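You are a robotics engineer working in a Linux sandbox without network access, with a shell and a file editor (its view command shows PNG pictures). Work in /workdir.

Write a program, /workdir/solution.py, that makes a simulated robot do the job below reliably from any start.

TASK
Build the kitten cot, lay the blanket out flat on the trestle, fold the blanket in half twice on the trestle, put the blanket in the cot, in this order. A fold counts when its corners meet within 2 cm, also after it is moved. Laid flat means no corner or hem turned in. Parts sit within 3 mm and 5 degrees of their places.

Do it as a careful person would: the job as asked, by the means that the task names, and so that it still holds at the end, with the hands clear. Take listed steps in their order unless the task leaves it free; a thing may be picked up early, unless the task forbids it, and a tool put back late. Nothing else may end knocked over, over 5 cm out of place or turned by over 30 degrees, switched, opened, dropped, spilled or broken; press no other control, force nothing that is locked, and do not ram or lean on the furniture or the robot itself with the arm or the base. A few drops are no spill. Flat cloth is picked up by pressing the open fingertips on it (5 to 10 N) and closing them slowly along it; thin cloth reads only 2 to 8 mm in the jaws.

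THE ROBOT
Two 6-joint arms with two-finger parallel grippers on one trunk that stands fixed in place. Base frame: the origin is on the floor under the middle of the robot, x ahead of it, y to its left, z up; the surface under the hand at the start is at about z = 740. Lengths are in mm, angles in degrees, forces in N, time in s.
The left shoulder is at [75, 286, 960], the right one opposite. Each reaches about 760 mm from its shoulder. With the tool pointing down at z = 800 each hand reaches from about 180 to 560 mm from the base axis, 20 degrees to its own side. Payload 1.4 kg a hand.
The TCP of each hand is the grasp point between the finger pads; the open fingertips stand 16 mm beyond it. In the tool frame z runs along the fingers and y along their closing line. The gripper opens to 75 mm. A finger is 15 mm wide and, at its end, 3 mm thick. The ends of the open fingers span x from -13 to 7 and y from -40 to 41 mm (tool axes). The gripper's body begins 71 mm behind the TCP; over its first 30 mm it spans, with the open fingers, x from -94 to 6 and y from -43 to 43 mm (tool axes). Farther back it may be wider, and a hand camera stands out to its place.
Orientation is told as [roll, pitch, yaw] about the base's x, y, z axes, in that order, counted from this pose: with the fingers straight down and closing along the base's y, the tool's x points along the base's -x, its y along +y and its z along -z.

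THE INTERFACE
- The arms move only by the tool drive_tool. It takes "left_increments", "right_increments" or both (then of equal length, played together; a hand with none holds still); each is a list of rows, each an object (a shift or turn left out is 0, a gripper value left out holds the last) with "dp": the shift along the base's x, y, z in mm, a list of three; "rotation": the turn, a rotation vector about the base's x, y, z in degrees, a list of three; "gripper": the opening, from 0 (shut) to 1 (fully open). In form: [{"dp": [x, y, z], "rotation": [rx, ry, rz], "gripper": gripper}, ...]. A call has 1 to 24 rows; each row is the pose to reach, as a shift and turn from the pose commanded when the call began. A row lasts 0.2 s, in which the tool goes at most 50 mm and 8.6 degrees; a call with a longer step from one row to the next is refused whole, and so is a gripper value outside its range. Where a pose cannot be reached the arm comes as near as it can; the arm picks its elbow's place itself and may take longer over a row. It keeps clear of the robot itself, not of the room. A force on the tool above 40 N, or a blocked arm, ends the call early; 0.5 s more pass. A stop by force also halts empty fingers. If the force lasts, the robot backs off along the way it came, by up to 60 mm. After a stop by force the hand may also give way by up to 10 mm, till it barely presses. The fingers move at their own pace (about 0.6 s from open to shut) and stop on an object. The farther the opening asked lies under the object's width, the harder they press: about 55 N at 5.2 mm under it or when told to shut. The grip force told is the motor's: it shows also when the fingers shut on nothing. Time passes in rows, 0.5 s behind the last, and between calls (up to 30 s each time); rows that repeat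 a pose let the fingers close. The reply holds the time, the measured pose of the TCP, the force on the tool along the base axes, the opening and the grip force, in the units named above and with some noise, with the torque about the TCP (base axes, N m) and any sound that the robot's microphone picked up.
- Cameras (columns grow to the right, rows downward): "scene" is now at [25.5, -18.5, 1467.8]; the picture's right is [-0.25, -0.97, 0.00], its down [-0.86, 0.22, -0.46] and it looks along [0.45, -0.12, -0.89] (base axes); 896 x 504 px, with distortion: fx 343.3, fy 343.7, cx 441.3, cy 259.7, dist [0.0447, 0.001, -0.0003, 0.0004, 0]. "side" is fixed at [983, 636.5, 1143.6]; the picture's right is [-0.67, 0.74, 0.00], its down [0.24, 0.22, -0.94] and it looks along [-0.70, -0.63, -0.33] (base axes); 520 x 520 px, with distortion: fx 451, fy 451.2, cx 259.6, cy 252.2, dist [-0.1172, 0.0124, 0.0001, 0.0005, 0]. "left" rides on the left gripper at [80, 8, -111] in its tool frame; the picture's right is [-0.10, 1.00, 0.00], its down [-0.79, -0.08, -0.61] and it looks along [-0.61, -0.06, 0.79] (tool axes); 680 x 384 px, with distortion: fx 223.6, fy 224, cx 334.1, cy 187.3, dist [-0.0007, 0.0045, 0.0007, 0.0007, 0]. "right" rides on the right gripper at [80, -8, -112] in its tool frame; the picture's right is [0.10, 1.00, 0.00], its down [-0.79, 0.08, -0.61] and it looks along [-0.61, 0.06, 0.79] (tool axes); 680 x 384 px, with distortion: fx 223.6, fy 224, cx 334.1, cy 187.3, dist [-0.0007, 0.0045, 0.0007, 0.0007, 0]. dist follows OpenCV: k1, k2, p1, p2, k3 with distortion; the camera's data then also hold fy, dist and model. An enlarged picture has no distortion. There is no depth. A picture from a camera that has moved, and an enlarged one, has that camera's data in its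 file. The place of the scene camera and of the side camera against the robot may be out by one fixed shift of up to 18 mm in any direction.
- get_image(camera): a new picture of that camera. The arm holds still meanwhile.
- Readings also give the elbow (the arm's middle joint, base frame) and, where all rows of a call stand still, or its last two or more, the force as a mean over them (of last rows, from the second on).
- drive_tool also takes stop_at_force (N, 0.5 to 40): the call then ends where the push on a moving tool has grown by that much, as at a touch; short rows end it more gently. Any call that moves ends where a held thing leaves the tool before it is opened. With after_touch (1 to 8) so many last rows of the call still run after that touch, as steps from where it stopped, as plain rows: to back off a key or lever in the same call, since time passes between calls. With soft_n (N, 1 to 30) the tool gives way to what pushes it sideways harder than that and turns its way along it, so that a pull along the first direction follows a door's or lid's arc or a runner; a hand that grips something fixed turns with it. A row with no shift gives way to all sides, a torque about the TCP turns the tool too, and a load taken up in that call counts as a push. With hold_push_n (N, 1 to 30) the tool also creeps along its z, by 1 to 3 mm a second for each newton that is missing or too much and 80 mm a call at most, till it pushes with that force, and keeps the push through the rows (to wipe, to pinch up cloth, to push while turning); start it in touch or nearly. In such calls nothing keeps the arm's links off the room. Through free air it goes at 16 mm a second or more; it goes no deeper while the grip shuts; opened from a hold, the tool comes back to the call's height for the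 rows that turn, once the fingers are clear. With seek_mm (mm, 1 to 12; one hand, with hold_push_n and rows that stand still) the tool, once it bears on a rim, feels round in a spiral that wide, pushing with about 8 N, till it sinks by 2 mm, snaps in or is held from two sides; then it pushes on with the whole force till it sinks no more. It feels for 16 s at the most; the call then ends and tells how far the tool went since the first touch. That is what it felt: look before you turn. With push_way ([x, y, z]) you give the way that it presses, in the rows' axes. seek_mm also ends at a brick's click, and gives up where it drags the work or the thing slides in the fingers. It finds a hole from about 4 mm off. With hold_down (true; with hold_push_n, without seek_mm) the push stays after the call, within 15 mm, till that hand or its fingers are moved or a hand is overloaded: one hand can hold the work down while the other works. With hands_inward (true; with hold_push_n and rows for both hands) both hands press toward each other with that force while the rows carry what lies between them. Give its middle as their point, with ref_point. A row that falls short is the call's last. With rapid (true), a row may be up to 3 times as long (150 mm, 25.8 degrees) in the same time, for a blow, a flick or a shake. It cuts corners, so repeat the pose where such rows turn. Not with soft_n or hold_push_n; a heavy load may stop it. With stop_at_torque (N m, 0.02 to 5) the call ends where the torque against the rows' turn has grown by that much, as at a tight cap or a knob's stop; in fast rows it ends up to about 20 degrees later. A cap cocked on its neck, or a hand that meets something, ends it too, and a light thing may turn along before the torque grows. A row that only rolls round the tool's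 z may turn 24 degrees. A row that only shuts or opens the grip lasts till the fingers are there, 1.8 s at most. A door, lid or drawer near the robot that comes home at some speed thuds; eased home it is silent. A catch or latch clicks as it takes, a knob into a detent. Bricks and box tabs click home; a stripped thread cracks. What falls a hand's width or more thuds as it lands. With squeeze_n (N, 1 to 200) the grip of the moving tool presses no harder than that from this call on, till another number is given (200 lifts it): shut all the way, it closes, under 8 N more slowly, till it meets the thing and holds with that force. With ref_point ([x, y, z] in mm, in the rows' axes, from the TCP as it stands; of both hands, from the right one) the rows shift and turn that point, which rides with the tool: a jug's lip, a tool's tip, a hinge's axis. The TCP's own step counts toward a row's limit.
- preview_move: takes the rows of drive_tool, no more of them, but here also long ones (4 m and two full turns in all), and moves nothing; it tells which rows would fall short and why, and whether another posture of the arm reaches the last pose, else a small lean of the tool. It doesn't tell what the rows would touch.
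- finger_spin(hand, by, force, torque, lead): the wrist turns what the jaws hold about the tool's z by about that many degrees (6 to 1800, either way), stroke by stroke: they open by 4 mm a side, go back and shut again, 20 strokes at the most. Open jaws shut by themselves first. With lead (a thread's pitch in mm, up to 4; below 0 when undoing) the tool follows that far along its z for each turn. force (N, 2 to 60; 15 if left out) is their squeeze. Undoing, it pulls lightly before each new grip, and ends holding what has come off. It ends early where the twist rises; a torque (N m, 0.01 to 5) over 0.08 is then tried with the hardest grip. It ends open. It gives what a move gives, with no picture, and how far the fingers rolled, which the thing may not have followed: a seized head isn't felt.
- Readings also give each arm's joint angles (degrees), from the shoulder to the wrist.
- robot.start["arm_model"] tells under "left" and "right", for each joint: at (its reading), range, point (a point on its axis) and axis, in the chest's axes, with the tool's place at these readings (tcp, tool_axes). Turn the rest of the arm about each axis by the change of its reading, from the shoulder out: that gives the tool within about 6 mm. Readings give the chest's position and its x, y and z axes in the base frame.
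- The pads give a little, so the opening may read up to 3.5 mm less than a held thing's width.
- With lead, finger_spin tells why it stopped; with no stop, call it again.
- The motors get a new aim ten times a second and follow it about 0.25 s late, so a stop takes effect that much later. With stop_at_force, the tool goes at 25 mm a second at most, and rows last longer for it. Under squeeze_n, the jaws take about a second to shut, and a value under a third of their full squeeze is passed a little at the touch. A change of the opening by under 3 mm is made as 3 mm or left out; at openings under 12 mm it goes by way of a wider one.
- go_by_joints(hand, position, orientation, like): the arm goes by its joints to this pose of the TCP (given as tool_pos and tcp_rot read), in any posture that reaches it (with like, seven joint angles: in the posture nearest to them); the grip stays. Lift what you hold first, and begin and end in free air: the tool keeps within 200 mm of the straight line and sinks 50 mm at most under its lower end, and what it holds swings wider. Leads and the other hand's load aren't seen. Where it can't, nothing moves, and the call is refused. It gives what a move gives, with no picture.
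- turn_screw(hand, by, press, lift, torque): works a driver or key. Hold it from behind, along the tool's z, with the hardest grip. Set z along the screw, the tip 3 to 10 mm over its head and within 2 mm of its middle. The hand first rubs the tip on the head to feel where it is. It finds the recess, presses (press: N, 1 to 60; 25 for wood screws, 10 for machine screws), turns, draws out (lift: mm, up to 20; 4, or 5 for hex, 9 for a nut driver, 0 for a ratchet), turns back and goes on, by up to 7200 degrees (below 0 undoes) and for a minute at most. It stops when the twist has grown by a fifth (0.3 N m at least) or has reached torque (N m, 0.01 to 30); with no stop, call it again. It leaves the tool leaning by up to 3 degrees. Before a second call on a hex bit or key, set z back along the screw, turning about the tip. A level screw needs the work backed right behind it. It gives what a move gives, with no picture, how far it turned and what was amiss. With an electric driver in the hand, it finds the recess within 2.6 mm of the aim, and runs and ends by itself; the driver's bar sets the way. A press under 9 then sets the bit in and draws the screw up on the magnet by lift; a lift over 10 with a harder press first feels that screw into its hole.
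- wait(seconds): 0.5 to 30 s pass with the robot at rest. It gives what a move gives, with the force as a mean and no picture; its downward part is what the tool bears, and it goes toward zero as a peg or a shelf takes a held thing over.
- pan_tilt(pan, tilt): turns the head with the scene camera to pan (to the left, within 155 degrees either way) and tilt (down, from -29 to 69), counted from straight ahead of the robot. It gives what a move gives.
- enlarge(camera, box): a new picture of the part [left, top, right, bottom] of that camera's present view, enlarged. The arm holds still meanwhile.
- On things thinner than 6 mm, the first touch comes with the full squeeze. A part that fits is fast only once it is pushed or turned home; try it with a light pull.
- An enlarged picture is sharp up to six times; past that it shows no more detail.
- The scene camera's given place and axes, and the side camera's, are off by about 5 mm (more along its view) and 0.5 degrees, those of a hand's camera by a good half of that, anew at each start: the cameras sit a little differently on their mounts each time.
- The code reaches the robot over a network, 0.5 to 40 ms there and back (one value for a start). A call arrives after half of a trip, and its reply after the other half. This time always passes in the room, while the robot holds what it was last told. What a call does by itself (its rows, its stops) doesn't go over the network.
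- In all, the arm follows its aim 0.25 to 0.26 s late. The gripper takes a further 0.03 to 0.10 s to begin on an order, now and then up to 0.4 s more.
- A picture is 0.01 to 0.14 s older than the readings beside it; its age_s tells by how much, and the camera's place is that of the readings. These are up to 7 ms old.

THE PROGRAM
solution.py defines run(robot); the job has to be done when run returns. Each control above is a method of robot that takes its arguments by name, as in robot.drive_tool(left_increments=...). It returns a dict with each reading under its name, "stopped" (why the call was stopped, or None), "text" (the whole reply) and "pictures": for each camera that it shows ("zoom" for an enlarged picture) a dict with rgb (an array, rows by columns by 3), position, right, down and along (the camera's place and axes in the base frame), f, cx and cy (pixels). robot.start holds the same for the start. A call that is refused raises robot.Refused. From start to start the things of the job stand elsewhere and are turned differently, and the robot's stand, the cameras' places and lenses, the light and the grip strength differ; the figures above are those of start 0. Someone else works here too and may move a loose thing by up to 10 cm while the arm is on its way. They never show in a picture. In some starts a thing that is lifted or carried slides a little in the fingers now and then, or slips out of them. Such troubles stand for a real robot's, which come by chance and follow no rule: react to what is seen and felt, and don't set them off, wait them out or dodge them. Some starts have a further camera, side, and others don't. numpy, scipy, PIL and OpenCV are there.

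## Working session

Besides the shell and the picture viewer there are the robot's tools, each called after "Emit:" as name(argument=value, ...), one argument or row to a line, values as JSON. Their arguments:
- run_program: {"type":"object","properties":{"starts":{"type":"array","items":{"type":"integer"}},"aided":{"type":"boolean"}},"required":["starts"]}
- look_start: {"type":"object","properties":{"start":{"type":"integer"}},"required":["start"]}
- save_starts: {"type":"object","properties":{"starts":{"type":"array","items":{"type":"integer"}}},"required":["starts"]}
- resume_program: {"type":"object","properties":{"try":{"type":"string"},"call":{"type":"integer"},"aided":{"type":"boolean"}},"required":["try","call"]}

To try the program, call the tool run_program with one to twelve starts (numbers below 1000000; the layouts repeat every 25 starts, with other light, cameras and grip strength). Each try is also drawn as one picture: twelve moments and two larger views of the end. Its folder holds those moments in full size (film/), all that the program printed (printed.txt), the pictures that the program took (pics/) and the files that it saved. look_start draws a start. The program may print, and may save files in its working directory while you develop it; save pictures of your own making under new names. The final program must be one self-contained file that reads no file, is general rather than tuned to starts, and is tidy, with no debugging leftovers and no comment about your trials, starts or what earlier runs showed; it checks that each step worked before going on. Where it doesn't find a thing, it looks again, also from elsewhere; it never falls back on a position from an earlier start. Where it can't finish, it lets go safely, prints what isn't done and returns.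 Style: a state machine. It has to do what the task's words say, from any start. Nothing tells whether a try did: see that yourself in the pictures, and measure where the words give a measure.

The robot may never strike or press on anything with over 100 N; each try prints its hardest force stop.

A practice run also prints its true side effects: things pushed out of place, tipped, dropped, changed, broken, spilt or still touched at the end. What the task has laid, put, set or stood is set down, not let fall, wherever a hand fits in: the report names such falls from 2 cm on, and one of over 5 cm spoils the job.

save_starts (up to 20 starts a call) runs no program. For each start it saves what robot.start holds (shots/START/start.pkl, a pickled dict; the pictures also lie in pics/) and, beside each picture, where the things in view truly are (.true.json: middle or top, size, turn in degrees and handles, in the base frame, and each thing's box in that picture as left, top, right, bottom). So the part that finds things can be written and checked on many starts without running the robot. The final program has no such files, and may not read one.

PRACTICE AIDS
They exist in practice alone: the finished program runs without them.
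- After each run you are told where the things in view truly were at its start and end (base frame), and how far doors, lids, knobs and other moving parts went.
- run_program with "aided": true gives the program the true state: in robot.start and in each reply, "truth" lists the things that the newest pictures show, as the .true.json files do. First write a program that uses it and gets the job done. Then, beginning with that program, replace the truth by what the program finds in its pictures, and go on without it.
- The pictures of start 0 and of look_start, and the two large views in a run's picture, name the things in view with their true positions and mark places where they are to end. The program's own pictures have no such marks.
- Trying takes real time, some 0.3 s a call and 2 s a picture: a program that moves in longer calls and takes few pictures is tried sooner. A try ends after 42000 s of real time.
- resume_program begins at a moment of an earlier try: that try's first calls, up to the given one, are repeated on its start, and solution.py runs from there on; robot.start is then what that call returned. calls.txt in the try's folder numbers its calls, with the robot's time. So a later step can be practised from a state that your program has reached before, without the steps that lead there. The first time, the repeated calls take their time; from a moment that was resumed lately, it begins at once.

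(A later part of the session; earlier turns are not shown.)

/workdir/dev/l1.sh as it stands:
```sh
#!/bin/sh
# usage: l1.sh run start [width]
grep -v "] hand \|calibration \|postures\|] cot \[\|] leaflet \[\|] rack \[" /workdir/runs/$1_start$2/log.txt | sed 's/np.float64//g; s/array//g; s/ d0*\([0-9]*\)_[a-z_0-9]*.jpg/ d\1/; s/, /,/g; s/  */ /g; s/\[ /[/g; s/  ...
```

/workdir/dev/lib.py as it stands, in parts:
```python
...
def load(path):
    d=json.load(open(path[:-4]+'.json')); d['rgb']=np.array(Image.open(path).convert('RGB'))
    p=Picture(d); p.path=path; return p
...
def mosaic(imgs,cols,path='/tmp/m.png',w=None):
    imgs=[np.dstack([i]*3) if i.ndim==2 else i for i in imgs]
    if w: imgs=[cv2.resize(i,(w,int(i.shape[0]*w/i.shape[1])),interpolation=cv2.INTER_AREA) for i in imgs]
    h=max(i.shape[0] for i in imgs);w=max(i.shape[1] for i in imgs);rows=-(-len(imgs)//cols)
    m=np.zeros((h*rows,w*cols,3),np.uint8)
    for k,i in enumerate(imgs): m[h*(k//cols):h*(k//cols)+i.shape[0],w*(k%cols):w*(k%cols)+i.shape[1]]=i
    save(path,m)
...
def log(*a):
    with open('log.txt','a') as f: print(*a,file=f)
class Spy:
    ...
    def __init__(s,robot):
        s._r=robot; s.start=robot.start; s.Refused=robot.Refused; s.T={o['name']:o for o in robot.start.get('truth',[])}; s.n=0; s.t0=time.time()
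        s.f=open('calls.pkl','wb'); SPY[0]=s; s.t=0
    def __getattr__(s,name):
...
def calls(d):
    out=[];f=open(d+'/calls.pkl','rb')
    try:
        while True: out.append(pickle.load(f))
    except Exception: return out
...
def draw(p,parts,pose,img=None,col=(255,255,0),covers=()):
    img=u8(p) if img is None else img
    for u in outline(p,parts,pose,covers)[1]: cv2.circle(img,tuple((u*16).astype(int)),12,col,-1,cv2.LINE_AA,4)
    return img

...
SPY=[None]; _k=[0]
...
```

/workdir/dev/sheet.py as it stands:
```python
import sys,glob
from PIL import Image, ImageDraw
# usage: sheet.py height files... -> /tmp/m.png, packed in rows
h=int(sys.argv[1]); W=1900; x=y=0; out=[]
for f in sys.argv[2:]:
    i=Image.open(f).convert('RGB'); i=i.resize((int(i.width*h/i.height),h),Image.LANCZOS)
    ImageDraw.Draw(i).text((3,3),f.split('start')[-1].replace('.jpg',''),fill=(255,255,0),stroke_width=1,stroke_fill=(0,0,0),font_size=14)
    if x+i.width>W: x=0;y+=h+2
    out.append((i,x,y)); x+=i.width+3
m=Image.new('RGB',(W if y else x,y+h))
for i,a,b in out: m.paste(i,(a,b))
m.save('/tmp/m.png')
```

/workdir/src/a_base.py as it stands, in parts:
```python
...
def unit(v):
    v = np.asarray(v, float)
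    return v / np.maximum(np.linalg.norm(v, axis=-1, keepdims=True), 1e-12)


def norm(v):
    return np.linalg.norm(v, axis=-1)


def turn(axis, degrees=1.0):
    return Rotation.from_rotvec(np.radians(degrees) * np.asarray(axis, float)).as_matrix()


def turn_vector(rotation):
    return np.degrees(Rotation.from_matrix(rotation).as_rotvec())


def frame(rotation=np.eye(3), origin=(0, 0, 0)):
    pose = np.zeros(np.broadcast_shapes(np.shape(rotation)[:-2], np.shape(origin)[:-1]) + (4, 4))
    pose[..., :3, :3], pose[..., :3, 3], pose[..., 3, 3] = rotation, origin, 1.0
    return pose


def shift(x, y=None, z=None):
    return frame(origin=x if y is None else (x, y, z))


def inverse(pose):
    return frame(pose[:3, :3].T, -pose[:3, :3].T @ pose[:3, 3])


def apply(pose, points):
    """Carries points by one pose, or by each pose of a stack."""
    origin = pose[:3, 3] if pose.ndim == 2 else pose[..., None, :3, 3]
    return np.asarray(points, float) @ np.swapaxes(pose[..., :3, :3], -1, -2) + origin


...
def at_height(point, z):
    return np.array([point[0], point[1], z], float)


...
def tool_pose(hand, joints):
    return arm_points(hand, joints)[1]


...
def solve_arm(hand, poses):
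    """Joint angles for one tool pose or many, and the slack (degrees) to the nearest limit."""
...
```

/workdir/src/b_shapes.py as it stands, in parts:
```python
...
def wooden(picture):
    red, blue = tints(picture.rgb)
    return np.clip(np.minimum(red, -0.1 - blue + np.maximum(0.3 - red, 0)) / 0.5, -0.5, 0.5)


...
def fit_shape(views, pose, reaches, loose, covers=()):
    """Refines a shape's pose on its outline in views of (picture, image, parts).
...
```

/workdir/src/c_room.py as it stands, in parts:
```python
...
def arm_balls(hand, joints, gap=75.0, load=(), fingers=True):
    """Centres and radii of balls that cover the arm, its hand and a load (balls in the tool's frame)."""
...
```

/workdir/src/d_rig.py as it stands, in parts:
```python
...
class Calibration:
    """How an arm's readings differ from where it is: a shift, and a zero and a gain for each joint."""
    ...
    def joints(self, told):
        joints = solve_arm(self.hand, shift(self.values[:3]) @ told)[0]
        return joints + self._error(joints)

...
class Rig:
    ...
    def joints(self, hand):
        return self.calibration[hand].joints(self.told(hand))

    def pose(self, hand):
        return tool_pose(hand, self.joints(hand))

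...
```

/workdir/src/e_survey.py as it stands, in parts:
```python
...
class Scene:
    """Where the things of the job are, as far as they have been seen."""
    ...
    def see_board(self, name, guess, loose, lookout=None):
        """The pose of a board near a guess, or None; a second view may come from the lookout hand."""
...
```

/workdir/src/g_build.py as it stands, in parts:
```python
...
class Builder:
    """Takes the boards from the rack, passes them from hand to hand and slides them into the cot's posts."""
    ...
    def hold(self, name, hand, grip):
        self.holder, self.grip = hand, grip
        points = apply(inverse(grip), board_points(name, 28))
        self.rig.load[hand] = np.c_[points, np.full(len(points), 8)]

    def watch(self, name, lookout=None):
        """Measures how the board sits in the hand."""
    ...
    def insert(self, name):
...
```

```bash
cd /workdir && cat > /tmp/c.py <<'E'
import sys; sys.path.insert(0,'/workdir/dev')
from lib import *
C={c[0]:c for c in calls('/workdir/runs/016_start4')}
def told(r,h): return frame(Rotation.from_euler("xyz", r[h + "_tcp_rot"], True).as_matrix() @ DOWN, r[h + "_tool_pos"])
for n in (64,65,68,69):
    if C[n][1]!='drive_tool': continue
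    r=C[n][3]; B=[arm_balls(h,solve_arm(h,told(r,h))[0],r[h+'_finger_gap']) for h in HANDS]
    d=norm(B[0][0][:,None]-B[1][0][None])-B[0][1][:,None]-B[1][1]
    i,j=np.unravel_index(d.argmin(),d.shape)
    print(n,d.min(),i,j,B[0][0][i],B[1][0][j],[solve_arm(h,told(r,h))[0] for h in HANDS])
E
python3 /tmp/c.py; sh dev/l1.sh 016 15 170 | grep -v " feet " | sed -n 1,42p
```

```text
64 539.0754176992846 0 0 [  67.8  302.3 1024.9] [ 110.1 -307.3 1018.5] [array([ 16.4, -10.4,  98.8,  45.6, -24.2,  28.3]), array([-8.3, 27.6, 97.2, 43.3,  0.3, 10.9])]
65 36.64925233130839 18 30 [ 274.5  284.6 1141.2] [ 246.7  224.1 1153.2] [array([ 16.4, -10.4,  98.8,  45.6, -24.2,  28.3]), array([ 83.8,  30.8,  67.9,   5.1, -67.8,  17.8])]
68 -1.710738130876159 18 33 [ 280.6  288.7 1140.1] [ 264.1  266.9 1160.8] [array([ 16.7, -10. ,  98.4,  43.8, -24. ,  27.9]), array([ 77.9,  37.1,  69.9, -10. , -61.3,  22.6])]
69 -2.5819021371649242 18 33 [ 283.4  290.4 1138.7] [ 267.7  268.7 1158.5] [array([ 16.7, -10. ,  98.5,  42.6, -23.5,  27.5]), array([ 77.5,  37.7,  70.2, -12.6, -60.8,  24. ])]
41 70s reach inf 
41 70s drag right 1.02 [350.2 -370.8 790.] [0.2 0. -1.] to [475.9 -562.8 740.] -77.37 
45 81s took right 11.80 [-1. -1.1 0.8] 
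49 86s reach 0.46 
49 86s fetch headboard left 6.10 [60. 0. 112.] [0.4 0. -0.9] 
51 93s board headboard 0.99 [-0.9 -0.7 1.4] [0.2 0.2 0.1] ERR [4.2 3.1 5.] -0.20 d1
53 96s took left 8.70 [-0.4 -1. 1.3] 
55 98s board headboard 0.99 [-0.6 -1.3 2.4] [0.6 0.2 -0.3] ERR [4. 3.4 6.3] -0.42 d2
55 98s meeting 4.26 [422.1 61.5 898.7] [0.9 0.3 -0.2] [-0.1 0.8 0.6] [-90. -0. 49.] [1. 0. -0.3] 
57 103s board headboard 0.97 [-0.6 -0.2 -2.5] [0.4 -0.6 -0.2] ERR [2.7 1.9 5.5] -0.21 d3
60 110s board headboard 0.95 [-0.6 -0.5 -1.3] [-0.1 0.1 -0.2] ERR [2.9 2.7 4.9] -0.25 d4
63 114s took right 8.50 [-0.1 1.2 2.1] 
67 123s lookout 5.65 [-460.1 -357.3 225.6] 52.18 -5.24 
71 131s view 0.87 [4.7 -6.6 10.8] [-0.6 -0.7 1.1] 
71 131s board headboard 0.74 [6.5 5.8 -6.2] [0.9 -0.4 -0.4] ERR [5.8 4.7 -3.8] -1.30 d5
72 131s state [5.7 1.8 79.9 5.7 0.4 79.4] TRUE [0.1 -3.3 83.5] 1.00 1 
75 132s view 0.88 [4.6 -7.2 10.6] [-0.6 -0.6 1.] 
75 132s board headboard 0.72 [1.7 -0.3 0.2] [0.1 -0. -0.5] ERR [5.1 5. -4.] -1.17 d6
81 138s view 0.87 [5.2 -6.5 10.3] [-0.6 -0.7 1.] 
81 138s board headboard 0.72 [-1.1 -1.8 1.8] [-0.1 0.1 -0.] ERR [4.4 3.2 -3.2] -0.42 d7
82 138s state [1.5 2.5 52.6 -1.1 0.6 89.6] TRUE [-14.5 -4.3 73.5] 0.00 8 
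85 140s view 0.89 [4.7 -7.1 10.4] [-0.6 -0.6 1.1] 
85 140s board headboard 0.75 [-1.6 2.3 -2.] [-0.1 0.2 0.4] ERR [5.3 4.9 -4.8] -0.62 d8
91 145s view 0.87 [5. -6.8 10.4] [-0.6 -0.7 1.] 
91 145s board headboard 0.72 [1. -2. 1.8] [0.1 -0.1 -0.4] ERR [4. 3.1 -4.2] -1.14 d9
92 145s state [2.6 3.4 51. 0.1 -1.9 87.] TRUE [-12.7 -5.7 71.5] 0.00 8 
95 147s view 0.88 [4.3 -7.5 10.7] [-0.6 -0.6 1.1] 
95 147s board headboard 0.74 [-1.2 2.9 -2.6] [0.1 0.1 0.1] ERR [6.1 4.6 -4.1] -1.16 d10
100 152s view 0.86 [4.8 -7. 10.6] [-0.6 -0.7 1.] 
100 152s board headboard 0.72 [1. -2.1 2.3] [0. -0.1 -0.1] ERR [5. 3.8 -3.9] -1.30 d11
101 152s state [5. -0.6 52.4 2.6 -2. 88.2] TRUE [-11.2 -8.1 73.5] 1.00 8 
104 154s view 0.88 [4.3 -7.7 10.8] [-0.6 -0.6 1.1] 
104 154s board headboard 0.70 [-0.1 2.6 -2.2] [0.1 0. 0.1] ERR [6. 5.8 -4.6] -0.92 d12
110 159s view 0.86 [4.4 -7.4 10.8] [-0.6 -0.6 1.] 
110 159s board headboard 0.70 [0.8 -2.8 1.8] [-0. 0.1 -0.3] ERR [5.4 4.2 -4.] -0.89 d13
111 159s state [4.7 0.9 50. 2.1 -2. 86.8] TRUE [-11.6 -10.1 73.5] 0.00 8 
114 161s view 0.88 [4.6 -7.3 10.7] [-0.6 -0.6 1.] 
114 161s board headboard 0.72 [-1.6 -0.4 -1.6] [-0.1 0.2 0.1] ERR [5.8 5.1 -6.1] -1.20 d14
119 165s view 0.86 [4.8 -7. 10.6] [-0.7 -0.7 1.] 
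119 165s board headboard 0.73 [1.4 -2.7 3.2] [-0.1 0.1 -0.2] ERR [4.9 3.7 -3.8] -1.48 d15
120 165s state [4.1 -0.7 52.6 2. -3. 86.] TRUE [-11.2 -8.1 72.5] 1.00 7 
123 167s view 0.87 [4.6 -7.4 10.6] [-0.6 -0.6 1.] 
```

```bash
cd /workdir && ls runs/016_start15/pics/*.png | sed -n 28,46p | tr '\n' ' '; grep -n "cot \[" runs/016_start15/log.txt | head -6; sed -n 66,73p runs/016_start15/calls.txt
```

```text
runs/016_start15/pics/064_zoom.png runs/016_start15/pics/069_zoom.png runs/016_start15/pics/072_zoom.png runs/016_start15/pics/076_zoom.png runs/016_start15/pics/084_zoom.png runs/016_start15/pics/088_zoom.png runs/016_start15/pics/089_zoom.png runs/016_start15/pics/090_scene.png runs/016_start15/pics/092_zoom.png runs/016_start15/pics/093_zoom.png runs/016_start15/pics/099_zoom.png runs/016_start15/pics/100_zoom.png runs/016_start15/pics/101_scene.png runs/016_start15/pics/103_zoom.png runs/016_start15/pics/104_zoom.png runs/016_start15/pics/108_zoom.png runs/016_start15/pics/109_zoom.png runs/016_start15/pics/110_zoom.png runs/016_start15/pics/111_scene.png 1:[6 t=6.4 r=14] cot [ 487.5 -510.8  751.6] -89.62 0.96 
36:[43 t=78.6 r=110] cot [ 481.  -511.5  740. ] -89.68 0.96 
38:[49 t=86.9 r=121] cot [ 472.6 -557.8  740. ] -77.40 0.95 
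48:[67 t=123.8 r=185] cot [ 472.3 -557.7  740. ] -77.54 0.90 
65:[89 t=145.8 r=228] cot [ 472.3 -557.7  740. ] -77.48 0.86 
72:[98 t=152.1 r=242] cot [ 472.4 -557.6  740. ] -77.48 0.89 
66 123.8 s drive_tool
67 123.8 s enlarge
68 129.6 s drive_tool
69 131.3 s drive_tool
70 131.3 s enlarge
71 131.3 s enlarge
72 131.6 s get_image
73 132.9 s drive_tool
```

```bash
cd /workdir && python3 dev/sheet.py 520 runs/016_start15/pics/089_zoom.png runs/016_start15/d005_board.jpg
```

```text
(no output)
```

View /tmp/m.png

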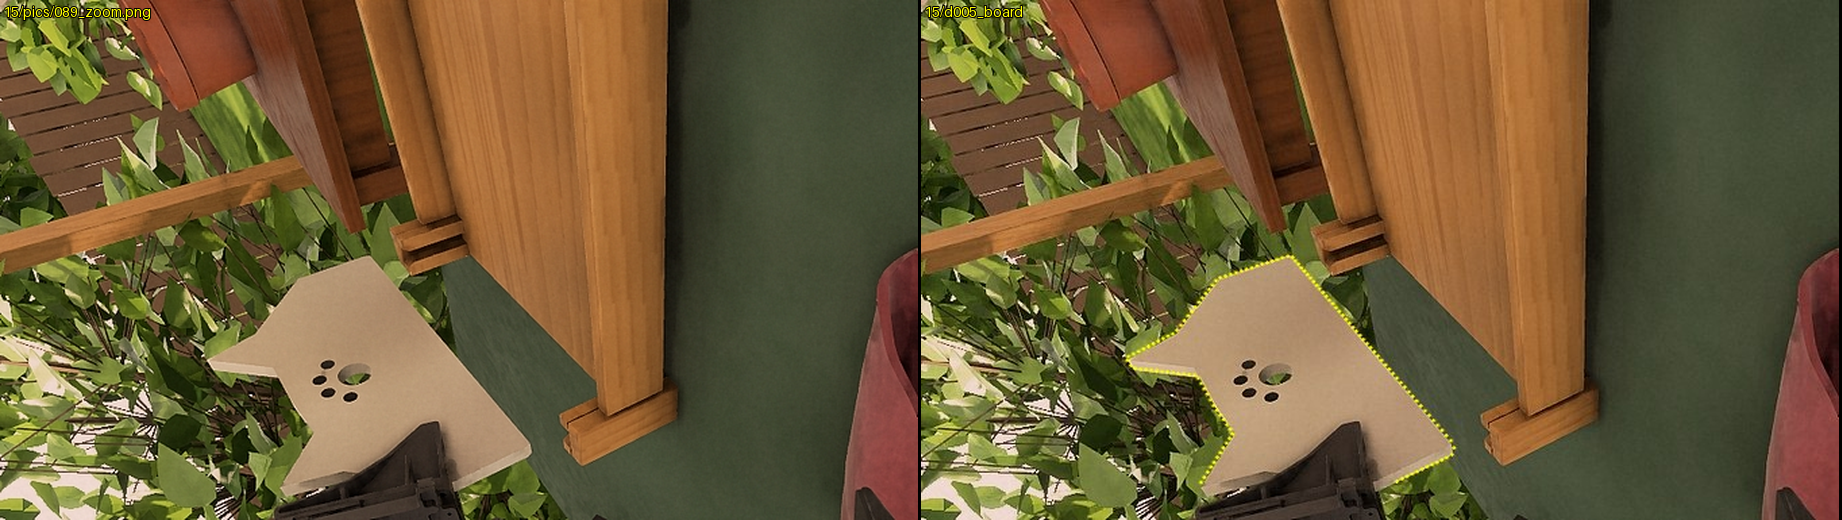

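```bash
cd /workdir && cat > /tmp/c.py <<'E'
import sys; sys.path.insert(0,'/workdir/dev')
from lib import *
R='/workdir/runs/016_start15'
C={c[0]:c for c in calls(R)}
d=pickle.load(open('/workdir/dev/cache/15.pkl','rb'))
T={o['name']:o for o in C[72][3]['truth']}
print(T['cot'],T['kitten cot'],T['headboard'])
def told(r,h): return frame(Rotation.from_euler("xyz", r[h + "_tcp_rot"], True).as_matrix() @ DOWN, r[h + "_tool_pos"])
def P(n,gains,corr):
    p=load(f'{R}/pics/{n:03d}_zoom.png'); p.rgb*=np.float32(gains); p.pose=corr@p.pose; return p
print(d['gains'],d['correction'][:3,3],turn_vector(d['correction'][:3,:3]))
a=P(84,d['gains'],d['correction']); b=P(88,d['gains'],d['correction'])
t=told(C[69][3],'left'); c=P(89,1,tool_pose('left',Calibration('left',d['cal']['left']).joints(t))@inverse(t))
cot=frame(turn(EZ,-77.54),(472.3,-557.7,740))
o=T['headboard']; k=T['kitten cot']; K=frame(turn(EZ,k['yaw']),at_height(k['centre'],740))
B=cot@inverse(K)@frame(turn(EZ,o['yaw']),o['centre'])@shift(0,0,-o['size'][2]/2)
seen,s=fit_shape([(c,wooden(c),COT)],cot,(25,8),(1,6)); print(s)
c.pose=cot@inverse(seen)@c.pose
ims=[]
for p in (a,b,c):
    im=draw(p,COT,cot); im=draw(p,BOARDS['headboard'],B,im,(0,255,255)); ims.append(im)
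ims.append(np.clip(wooden(c)*255+128,0,255))
mosaic(ims,2)
E
python3 /tmp/c.py
```

```text
{'name': 'cot', 'top': [476.0, -567.0, 768.0], 'size': [266.0, 328.0], 'yaw': -78.0} {'name': 'kitten cot', 'centre': [476.0, -567.0, 782.0], 'size': [298.0, 376.0, 85.0], 'yaw': -78.0, 'tilt': 0, 'foot_top_z': [740.0, 825.0]} {'name': 'headboard', 'centre': [641.0, -532.0, 926.0], 'size': [268.0, 9.0, 149.0], 'yaw': -77.0, 'tilt': 1, 'foot_top_z': [851.0, 1002.0]}
[1. 1. 1.] [-12.9  -1.4  -7.8] [-0.1  0.5  0. ]
0.8658008658008658
```

View /tmp/m.png

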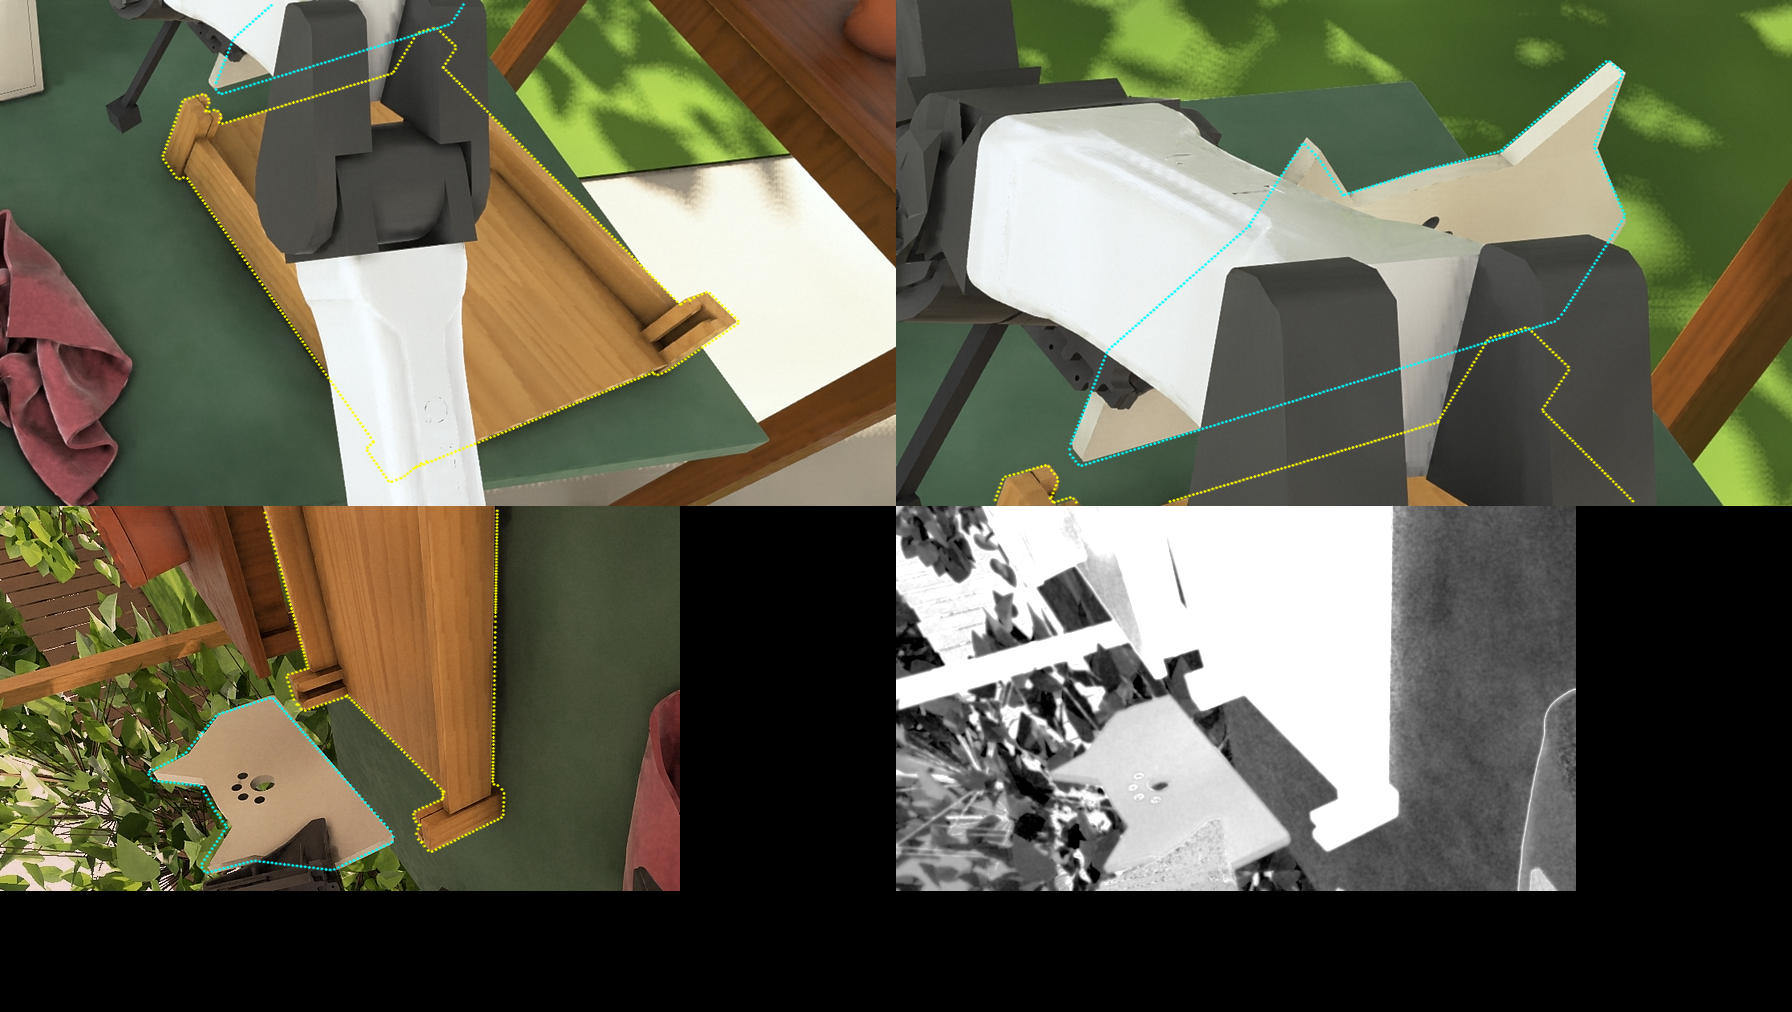

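```bash
cd /workdir && cp -r src bak/src_d && cat >> dev/lib.py <<'E'

class Replay:
    """feeds a recorded try back to the program"""
    class Refused(Exception): pass
    def __init__(s,d,start):
        s.C=calls(d); s.files=sorted(f for f in glob.glob(d+'/pics/*.png') if not os.path.basename(f).startswith('000')); s.n=0; s.T={}
        s.files.sort(key=lambda f:int(os.path.basename(f).split('_')[0]))
        f=d+'/start.pkl'
        s.start=pickle.load(open(f if os.path.exists(f) else f'/workdir/shots/{start}/start.pkl','rb'))
    def __getattr__(s,name):
        def call(**k):
            if s.n>=len(s.C): raise EOFError
            c=s.C[s.n]; s.n+=1; assert c[1]==name,(s.n,c[1],name)
            r=dict(c[3]); s.T.update({o['name']:o for o in r.get('truth',[])})
            if name in ('enlarge','get_image'):
                f=s.files.pop(0); d=json.load(open(f[:-4]+'.json')); d['rgb']=np.array(Image.open(f).convert('RGB'))
                r['pictures']={'zoom' if name=='enlarge' else k['camera']:d}
            return r
        return call
E
python3 - <<'E'
s=open('/workdir/dev/lib.py').read()
s=s.replace("s.f=open('calls.pkl','wb'); SPY[0]=s; s.t=0","s.f=open('calls.pkl','wb'); SPY[0]=s; s.t=0; pickle.dump(robot.start,open('start.pkl','wb')); open('src.txt','w').write(''.join(open(f).read() for f in sorted(glob.glob('/workdir/src/*.py'))))")
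open('/workdir/dev/lib.py','w').write(s)
E
cat > dev/mk_fits.py <<'E'
# collects two-view board pictures with truth from recorded aided runs
import sys; sys.path.insert(0,'/workdir/dev')
from lib import *
out=[]
for R in sorted(glob.glob('/workdir/runs/016_start*')):
    s=int(R.split('start')[1]); d=pickle.load(open(f'/workdir/dev/cache/{s}.pkl','rb'))
    L=open(R+'/log.txt').read().split('\n'); cots={}; names={}; holders={}
    for l in L:
        m=re.match(r'\[(\d+) .*\] cot \[(.*)\] (\S+)',l)
        if m: cots[int(m[1])]=frame(turn(EZ,float(m[3])),np.fromstring(m[2],sep=' '))
        m=re.match(r'\[(\d+) .*\] board (\w+) ',l)
        if m: names[int(m[1])]=m[2]
    rp=Replay(R,s); g=Rig(rp); sc=Scene(g); sc.__dict__.update(d['scene']); g.gains,g.correction=d['gains'],d['correction']
    for h in HANDS: g.calibration[h]=Calibration(h,d['cal'][h])
    C=rp.C; prev=None; k=0
    for c in C:
        r=getattr(rp,c[1])(**c[2])
        if c[0] in cots: sc.cot=cots[c[0]]
        if c[1]=='drive_tool': g.reading=r
        if c[1]=='enlarge':
            z=r['pictures']['zoom']
            if c[2]['camera'] in HANDS and c[0] in names:
                k+=1
                if k<=14: out.append(dict(s=s,n=c[0],name=names[c[0]],look=c[2]['camera'],head=prev,hand=z,reading={a:b for a,b in g.reading.items() if a!='pictures'},cot=sc.cot,T=dict(rp.T)))
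            prev=z
    print(s,k)
pickle.dump(out,open('/workdir/dev/fits.pkl','wb'))
E
python3 dev/mk_fits.py; ls -la dev/fits.pkl; sh dev/l1.sh 016 16 170 | grep -v " feet \| view " | tail -22
```

```text
1 12
10 6
11 12
12 22
14 12
15 28
16 33
3 16
4 0
6 0
8 14
9 15
-rw-r--r-- 1 agent agent 270933352 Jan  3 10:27 dev/fits.pkl
189 257s board footboard 0.51 [-7.4 -0.3 45.6] [-0.1 0.9 0.2] ERR [-7.5 -1.3 86.4] -0.16 d29
190 257s state [11.5 1.8 49.8 8.2 0.1 92.1] TRUE [-2.2 1. 28.] 0.00 13 
193 259s board footboard 0.53 [-13.1 -1.3 36.5] [-0. 3.4 -0.3] ERR [-4.7 -1.6 80.2] -0.32 d30
198 263s board footboard 0.52 [-6.9 -1. 44.] [0.1 -3.1 -0.2] ERR [-6.6 -1.3 83.4] -0.24 d31
199 263s state [4.9 0.8 51.5 2.2 0.9 89.6] TRUE [-9.8 0. 29.] 0.00 13 
202 265s board footboard 0.60 [-12.7 -0.4 34.9] [-0.1 2. 0.1] ERR [-4.4 0.1 77.7] -0.61 d32
207 269s board footboard 0.50 [-10.2 -1.2 56.6] [-0.1 -8.3 -0.3] ERR [-17.2 -1.3 95.2] -0.97 d33
208 269s state [11.9 2.3 49.1 8.3 -0. 92.2] TRUE [-2.5 0. 28.] 0.00 13 
211 271s board footboard 0.52 [-13.5 -1.4 36.2] [-0. 3.5 -0.4] ERR [-5.1 -0.3 80.3] -0.55 d34
216 276s board footboard 0.51 [-7.5 -0. 46.3] [-0.1 1. 0.3] ERR [-7.5 -0.4 86.8] 0.02 d35
217 276s state [10. 1.8 49.8 6.8 0.3 91.1] TRUE [-3.5 0.3 28.] 0.00 13 
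220 277s board footboard 0.53 [-12.5 -0.5 37.7] [-0.1 2.3 0.1] ERR [-4.8 -0.4 80.8] -0.91 d36
225 282s board footboard 0.39 [-7.7 -0.2 44.7] [-0.1 0.5 0.2] ERR [-8.3 -0.2 86.3] -0.37 d37
226 282s state [11.8 2.8 49.5 8. 0. 94.4] TRUE [-2.5 0. 28.] 0.00 13 
229 284s board footboard 0.57 [-13.7 -2.2 33.9] [-0.1 3.6 -0.7] ERR [-4.2 -1.2 77.6] -0.71 d38
234 288s board footboard 0.44 [-8.6 -1.3 45.1] [-0. -2.6 -0.3] ERR [-8.9 -2. 83.6] -1.35 d39
235 288s state [4.9 1.1 51.4 2.3 0.8 88.1] TRUE [-8.5 0.7 29.] 1.00 13 
238 290s board footboard 0.56 [-14.1 -1. 35.9] [-0.1 3.1 -0.2] ERR [-6.6 -0.6 77.9] -1.28 d40
245 296s board footboard 0.58 [-13.5 -0.5 57.5] [0. -10.8 -0.3] ERR [-19.2 -2.4 94.6] -0.13 d41
246 296s state [11.8 2. 48.7 8.4 -0.7 91.6] TRUE [-5.2 1.1 28.] -1.00 13 
249 298s board footboard 0.62 [-14.3 -0.6 37.5] [-0.1 2.3 0.1] ERR [-4.6 0.2 80.2] -0.07 d42
EXC Trouble('the footboard does not go into the posts') [('run',6),('build',378),('insert',352)]
```

```bash
cd /workdir && sh dev/l1.sh 016 16 170 | grep -v " feet " | grep -A22 "fetch footboard"; python3 dev/sheet.py 400 runs/016_start16/d014_board.jpg runs/016_start16/d015_board.jpg runs/016_start16/d016_board.jpg
```

```text
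107 166s fetch footboard left 7.00 [120. 0. 22.] [0. 0. -1.] 
109 173s board footboard 1.00 [-0.2 -0.3 0.3] [-0.2 -0. 0.1] ERR [1.9 -2.7 3.6] -0.33 d12
111 176s took left 8.20 [0.2 -0.1 -0.9] 
113 178s board footboard 1.00 [1.1 -0.7 -2.9] [-0.3 -0.3 0.2] ERR [0.6 -0.8 1.3] -0.24 d13
113 178s meeting 4.59 [378.4 33.7 925.] [0.6 0.8 0.] [-0.7 0.5 0.5] [-75. -0. 31.] [0.4 0. -0.9] 
115 184s board footboard 0.97 [-0.6 2.8 -10.2] [1.6 -6. -0.1] ERR [1.9 -1.6 4.3] 0.04 d14
119 193s board footboard 0.98 [-2.6 -0.2 -1.2] [0. -0. -0.1] ERR [2.2 -1.3 3.9] -0.11 d15
122 197s took right 8.20 [1.5 1.1 0.3] 
126 208s lookout 3.32 [-289. 265.9 218.7] 48.65 -16.88 
130 217s view 0.93 [11.8 -0.4 10.5] [-0.1 -1. 0.] 
130 217s board footboard 0.80 [7.5 -0.4 18.5] [-0. -5. -0.2] ERR [6.9 -0.5 27.9] -0.07 d16
131 217s state [6.5 -0.9 104.1 5.6 -1.3 126.] TRUE [-3.7 -0.7 87.] 0.00 5 
134 219s view 0.91 [12.2 -0.9 10.1] [-0.1 -1.1 -0.] 
134 219s board footboard 0.57 [-11.3 -0.8 34.] [-0. 1.9 -0.1] ERR [-7.3 -0.9 60.8] -0.21 d17
138 223s view 0.85 [12.7 -1.3 9.6] [0. -1.1 0.1] 
138 223s board footboard 0.51 [-2.4 -3.5 45.8] [-0.3 1.1 0.8] ERR [-4.1 -2.8 85.6] 0.65 d18
139 223s state [11. 1.8 46.6 7.1 0.9 92.] TRUE [-2.2 1. 28.] 0.00 13 
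143 225s view 0.86 [12.6 -1.4 9.8] [-0.1 -1.1 -0.] 
143 225s board footboard 0.69 [-25.9 -4.4 33.9] [-0.2 -0.8 -0.1] ERR [-16.7 -4.6 73.5] -0.72 d19
144 225s state [7.1 2.6 75.8 6.9 -0.2 85.5] TRUE [-5.1 1.8 40.] 0.00 19 
147 226s view 0.87 [12.3 -0.8 10.1] [-0. -1.1 0.] 
147 226s board footboard 0.65 [-9.6 -1.1 35.5] [-0. 1.1 -0.2] ERR [-4.7 -1.3 74.9] -0.24 d20
152 231s view 0.84 [12.8 -1.4 9.6] [-0. -1.1 0.1] 
```

View /tmp/m.png

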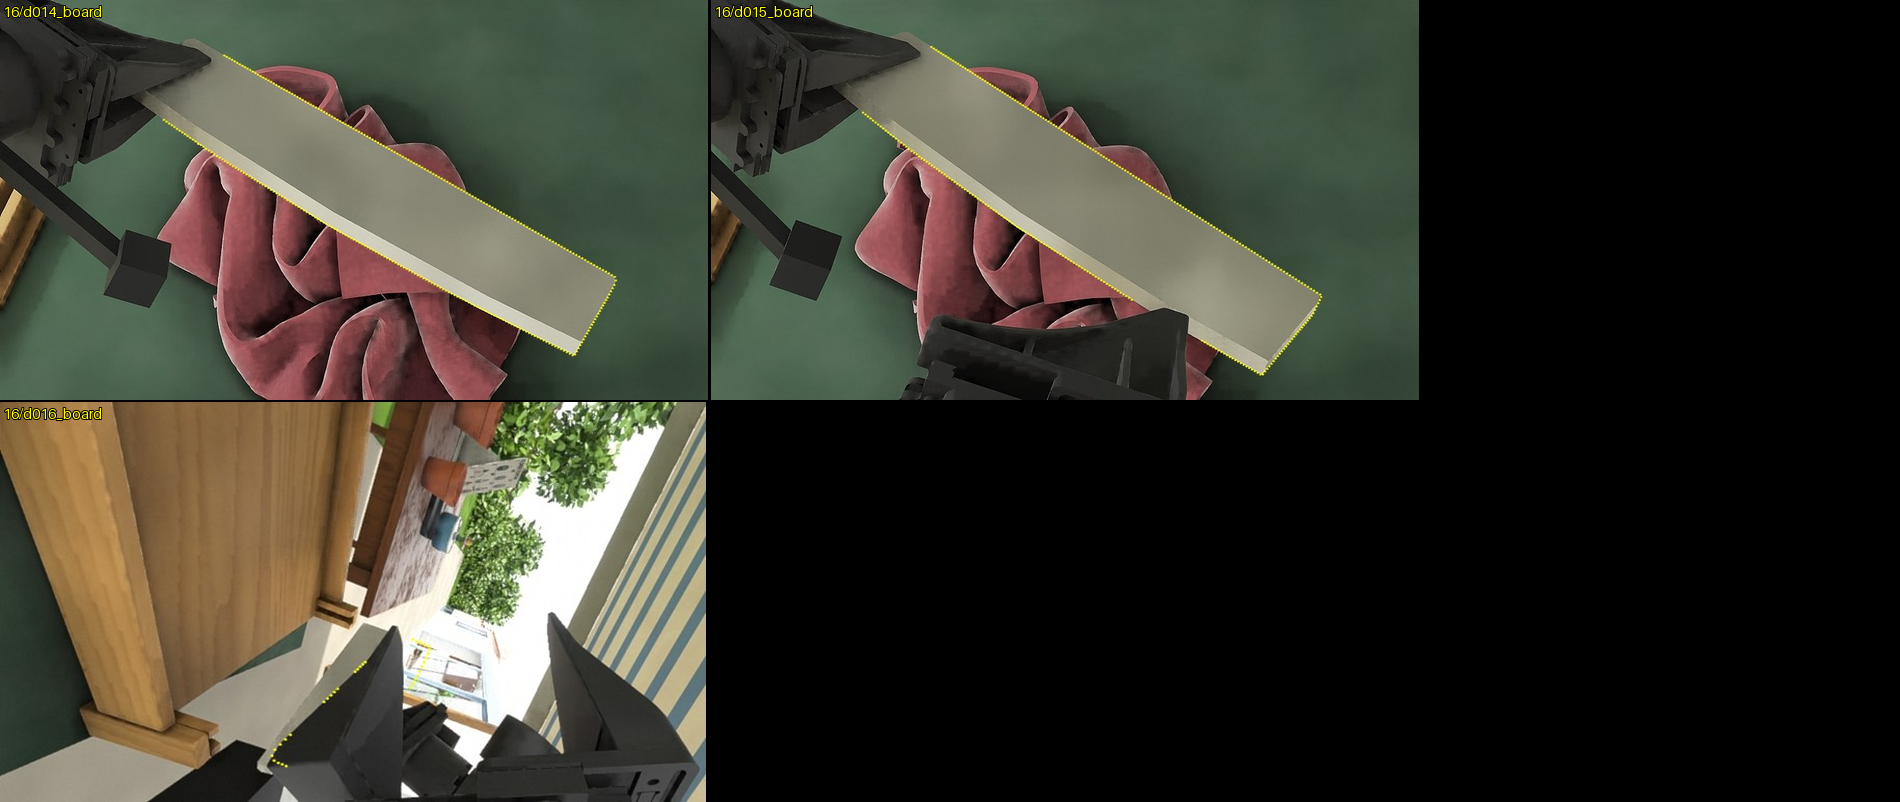

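```bash
cd /workdir && cat > dev/t_fits.py <<'E'
import sys; sys.path.insert(0,'/workdir/dev')
from lib import *
import lib
lib.trace=lambda *a,**k:None
F=pickle.load(open('/workdir/dev/fits.pkl','rb'))
class R:
    def __init__(s,f): s.f=f; s.start=pickle.load(open(f"/workdir/shots/{f['s']}/start.pkl",'rb'))
    def enlarge(s,camera,box): return {'pictures':{'zoom':s.f['head' if camera=='scene' else 'hand']}}
def setup(f):
    d=pickle.load(open(f"/workdir/dev/cache/{f['s']}.pkl",'rb')); g=Rig(R(f)); sc=Scene(g); sc.__dict__.update(d['scene']); g.gains,g.correction=d['gains'],d['correction']
    for h in HANDS: g.calibration[h]=Calibration(h,d['cal'][h])
    g.reading=f['reading']; sc.cot=f['cot']; sc.boards.pop(f['name'])
    if f['name']=='footboard': sc.boards['headboard']=sc.cot@SEATS['headboard']
    return g,sc
def guess_of(f,g,sc):
    o=f['T'][f['name']]; k=f['T']['cot']; K=sc.cot@inverse(frame(turn(EZ,k['yaw']),at_height(k['top'],740)))
    mid=np.array([0,0,o['size'][2]/2]); c=apply(K,o['centre']); H=g.pose(OTHER[f['look']])
    y=H[:3,1]*np.sign(H[:3,1]@sc.cot[:3,1]); x=unit(np.cross(y,EZ)); Rm=np.array([x,y,np.cross(x,y)]).T
    gx=(H[:3,3]-c)@x
    Rm=Rm@turn(EY,o['tilt']*(1 if gx>20 else -1)*(o['tilt']>2))
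    return frame(Rm,c-y*((c-H[:3,3])@y))@shift(-mid),c,mid
if __name__=='__main__':
    res={}; seen={}
    for f in F:
        key=(f['s'],f['name'][0]); seen[key]=seen.get(key,0)+1
        if seen[key]>4: continue
        g,sc=setup(f); G,c,mid=guess_of(f,g,sc); b=Builder.__new__(Builder); b.rig,b.scene=g,sc; h=OTHER[f['look']]
        G2=G@frame(turn(EY,float(sys.argv[2])),(0,0,float(sys.argv[1])))
        b.hold(f['name'],h,inverse(G2)@g.pose(h)); g0=b.grip; b.watch(f['name'],f['look'])
        P=g.pose(h)@inverse(b.grip)
        res.setdefault(key,[]).append(np.r_[(apply(P,mid)-c)@sc.cot[:3,:3],(apply(G,mid)-c)@sc.cot[:3,1],b.grip is g0])
    for k,v in res.items(): v=np.array(v); print(k,v[:,:3].mean(0),v[:,:3].std(0),'plane',v[:,3].mean().round(1),'rejected',int(v[:,4].sum()))
    v=np.concatenate(list(res.values())); v=v[v[:,4]==0]; print('rms',np.sqrt((v**2).mean(0)),'median',np.median(np.abs(v),0),len(v))
E
time python3 dev/t_fits.py 2 1
```

```text
(1, 'h') [1.3 2.  0.4] [0.3 0.3 1.8] plane 2.8 rejected 2
(1, 'f') [-0.7  1.5  0.7] [1.9 0.1 0.2] plane 0.5 rejected 0
(10, 'h') [ 0.6 -0.4 -0.5] [0.3 0.2 0.3] plane 4.8 rejected 0
(11, 'h') [ 0.2  0.9 -0.2] [0.9 1.1 0.8] plane 1.2 rejected 0
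(11, 'f') [-1.   0.6  1.6] [1.6 0.7 0.5] plane 0.0 rejected 2
(12, 'h') [-1.1 -0.6 -0.1] [0.5 0.2 0.2] plane 3.3 rejected 0
(12, 'f') [-0.7  1.3  1.7] [3.4 0.7 0.4] plane 2.4 rejected 0
(14, 'h') [-0.2  0.7 -1.1] [0.4 0.8 0.4] plane 3.2 rejected 0
(14, 'f') [0.8 1.8 0.9] [0.4 0.4 0.4] plane 1.0 rejected 0
(15, 'h') [ 5.2  4.5 -4. ] [0.7 0.8 0.6] plane 3.4 rejected 0
(16, 'h') [-2.1  0.2 -0.4] [0.9 0.7 0.4] plane 0.7 rejected 0
(16, 'f') [0.2 1.7 2. ] [0.2 0.3 0. ] plane 1.7 rejected 4
(3, 'h') [-0.1  0.2 -0.9] [0.3 0.3 0.2] plane 4.9 rejected 0
(3, 'f') [1.2 0.3 0.9] [0.2 0.2 0.3] plane 0.8 rejected 0
(8, 'h') [ 0.2 -0.  -0.5] [0.2 0.1 0.4] plane 6.3 rejected 0
(8, 'f') [1.  0.7 0.5] [0.3 0.2 0.2] plane 2.8 rejected 0
(9, 'h') [ 3.3  2.9 -3.7] [0.1 0.6 0.6] plane 3.0 rejected 0
(9, 'f') [-2.3  2.1  0.4] [0.3 0.3 0.3] plane 2.1 rejected 0
rms [2.2 1.8 1.6 3.2 0. ] median [1.3 0.9 0.8 2.8 0. ] 64
real	0m23.655s
user	0m22.775s
sys	0m0.668s
```

```bash
cd /workdir && cat > /tmp/c.py <<'E'
import sys; sys.path.insert(0,'/workdir/dev')
from t_fits import *
orig=lib.fit_shape; ims=[]
for s in (15,9):
    f=[f for f in F if f['s']==s][1]; g,sc=setup(f); G,c,mid=guess_of(f,g,sc)
    def spy(views,*a):
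        r=orig(views,*a)
        if len(views)>1:
            for p,img,parts in (views[0],views[2]):
                im=u8(p); im[p.hidden]//=3; h=p.hidden; p.hidden=h&False
                im=draw(p,parts,r[0],im); im=draw(p,parts,shift(c-apply(G,mid))@G,im,(0,255,255)); im=draw(p,COT,sc.cot,im,(255,0,255)); ims.append(im)
        return r
    lib.fit_shape=spy
    sc.see_board(f['name'],G,((0.5, 6, 0.5), (10, 1.5, 10)),f['look'])
mosaic(ims,2,w=900)
E
python3 /tmp/c.py
```

```text
(no output)
```

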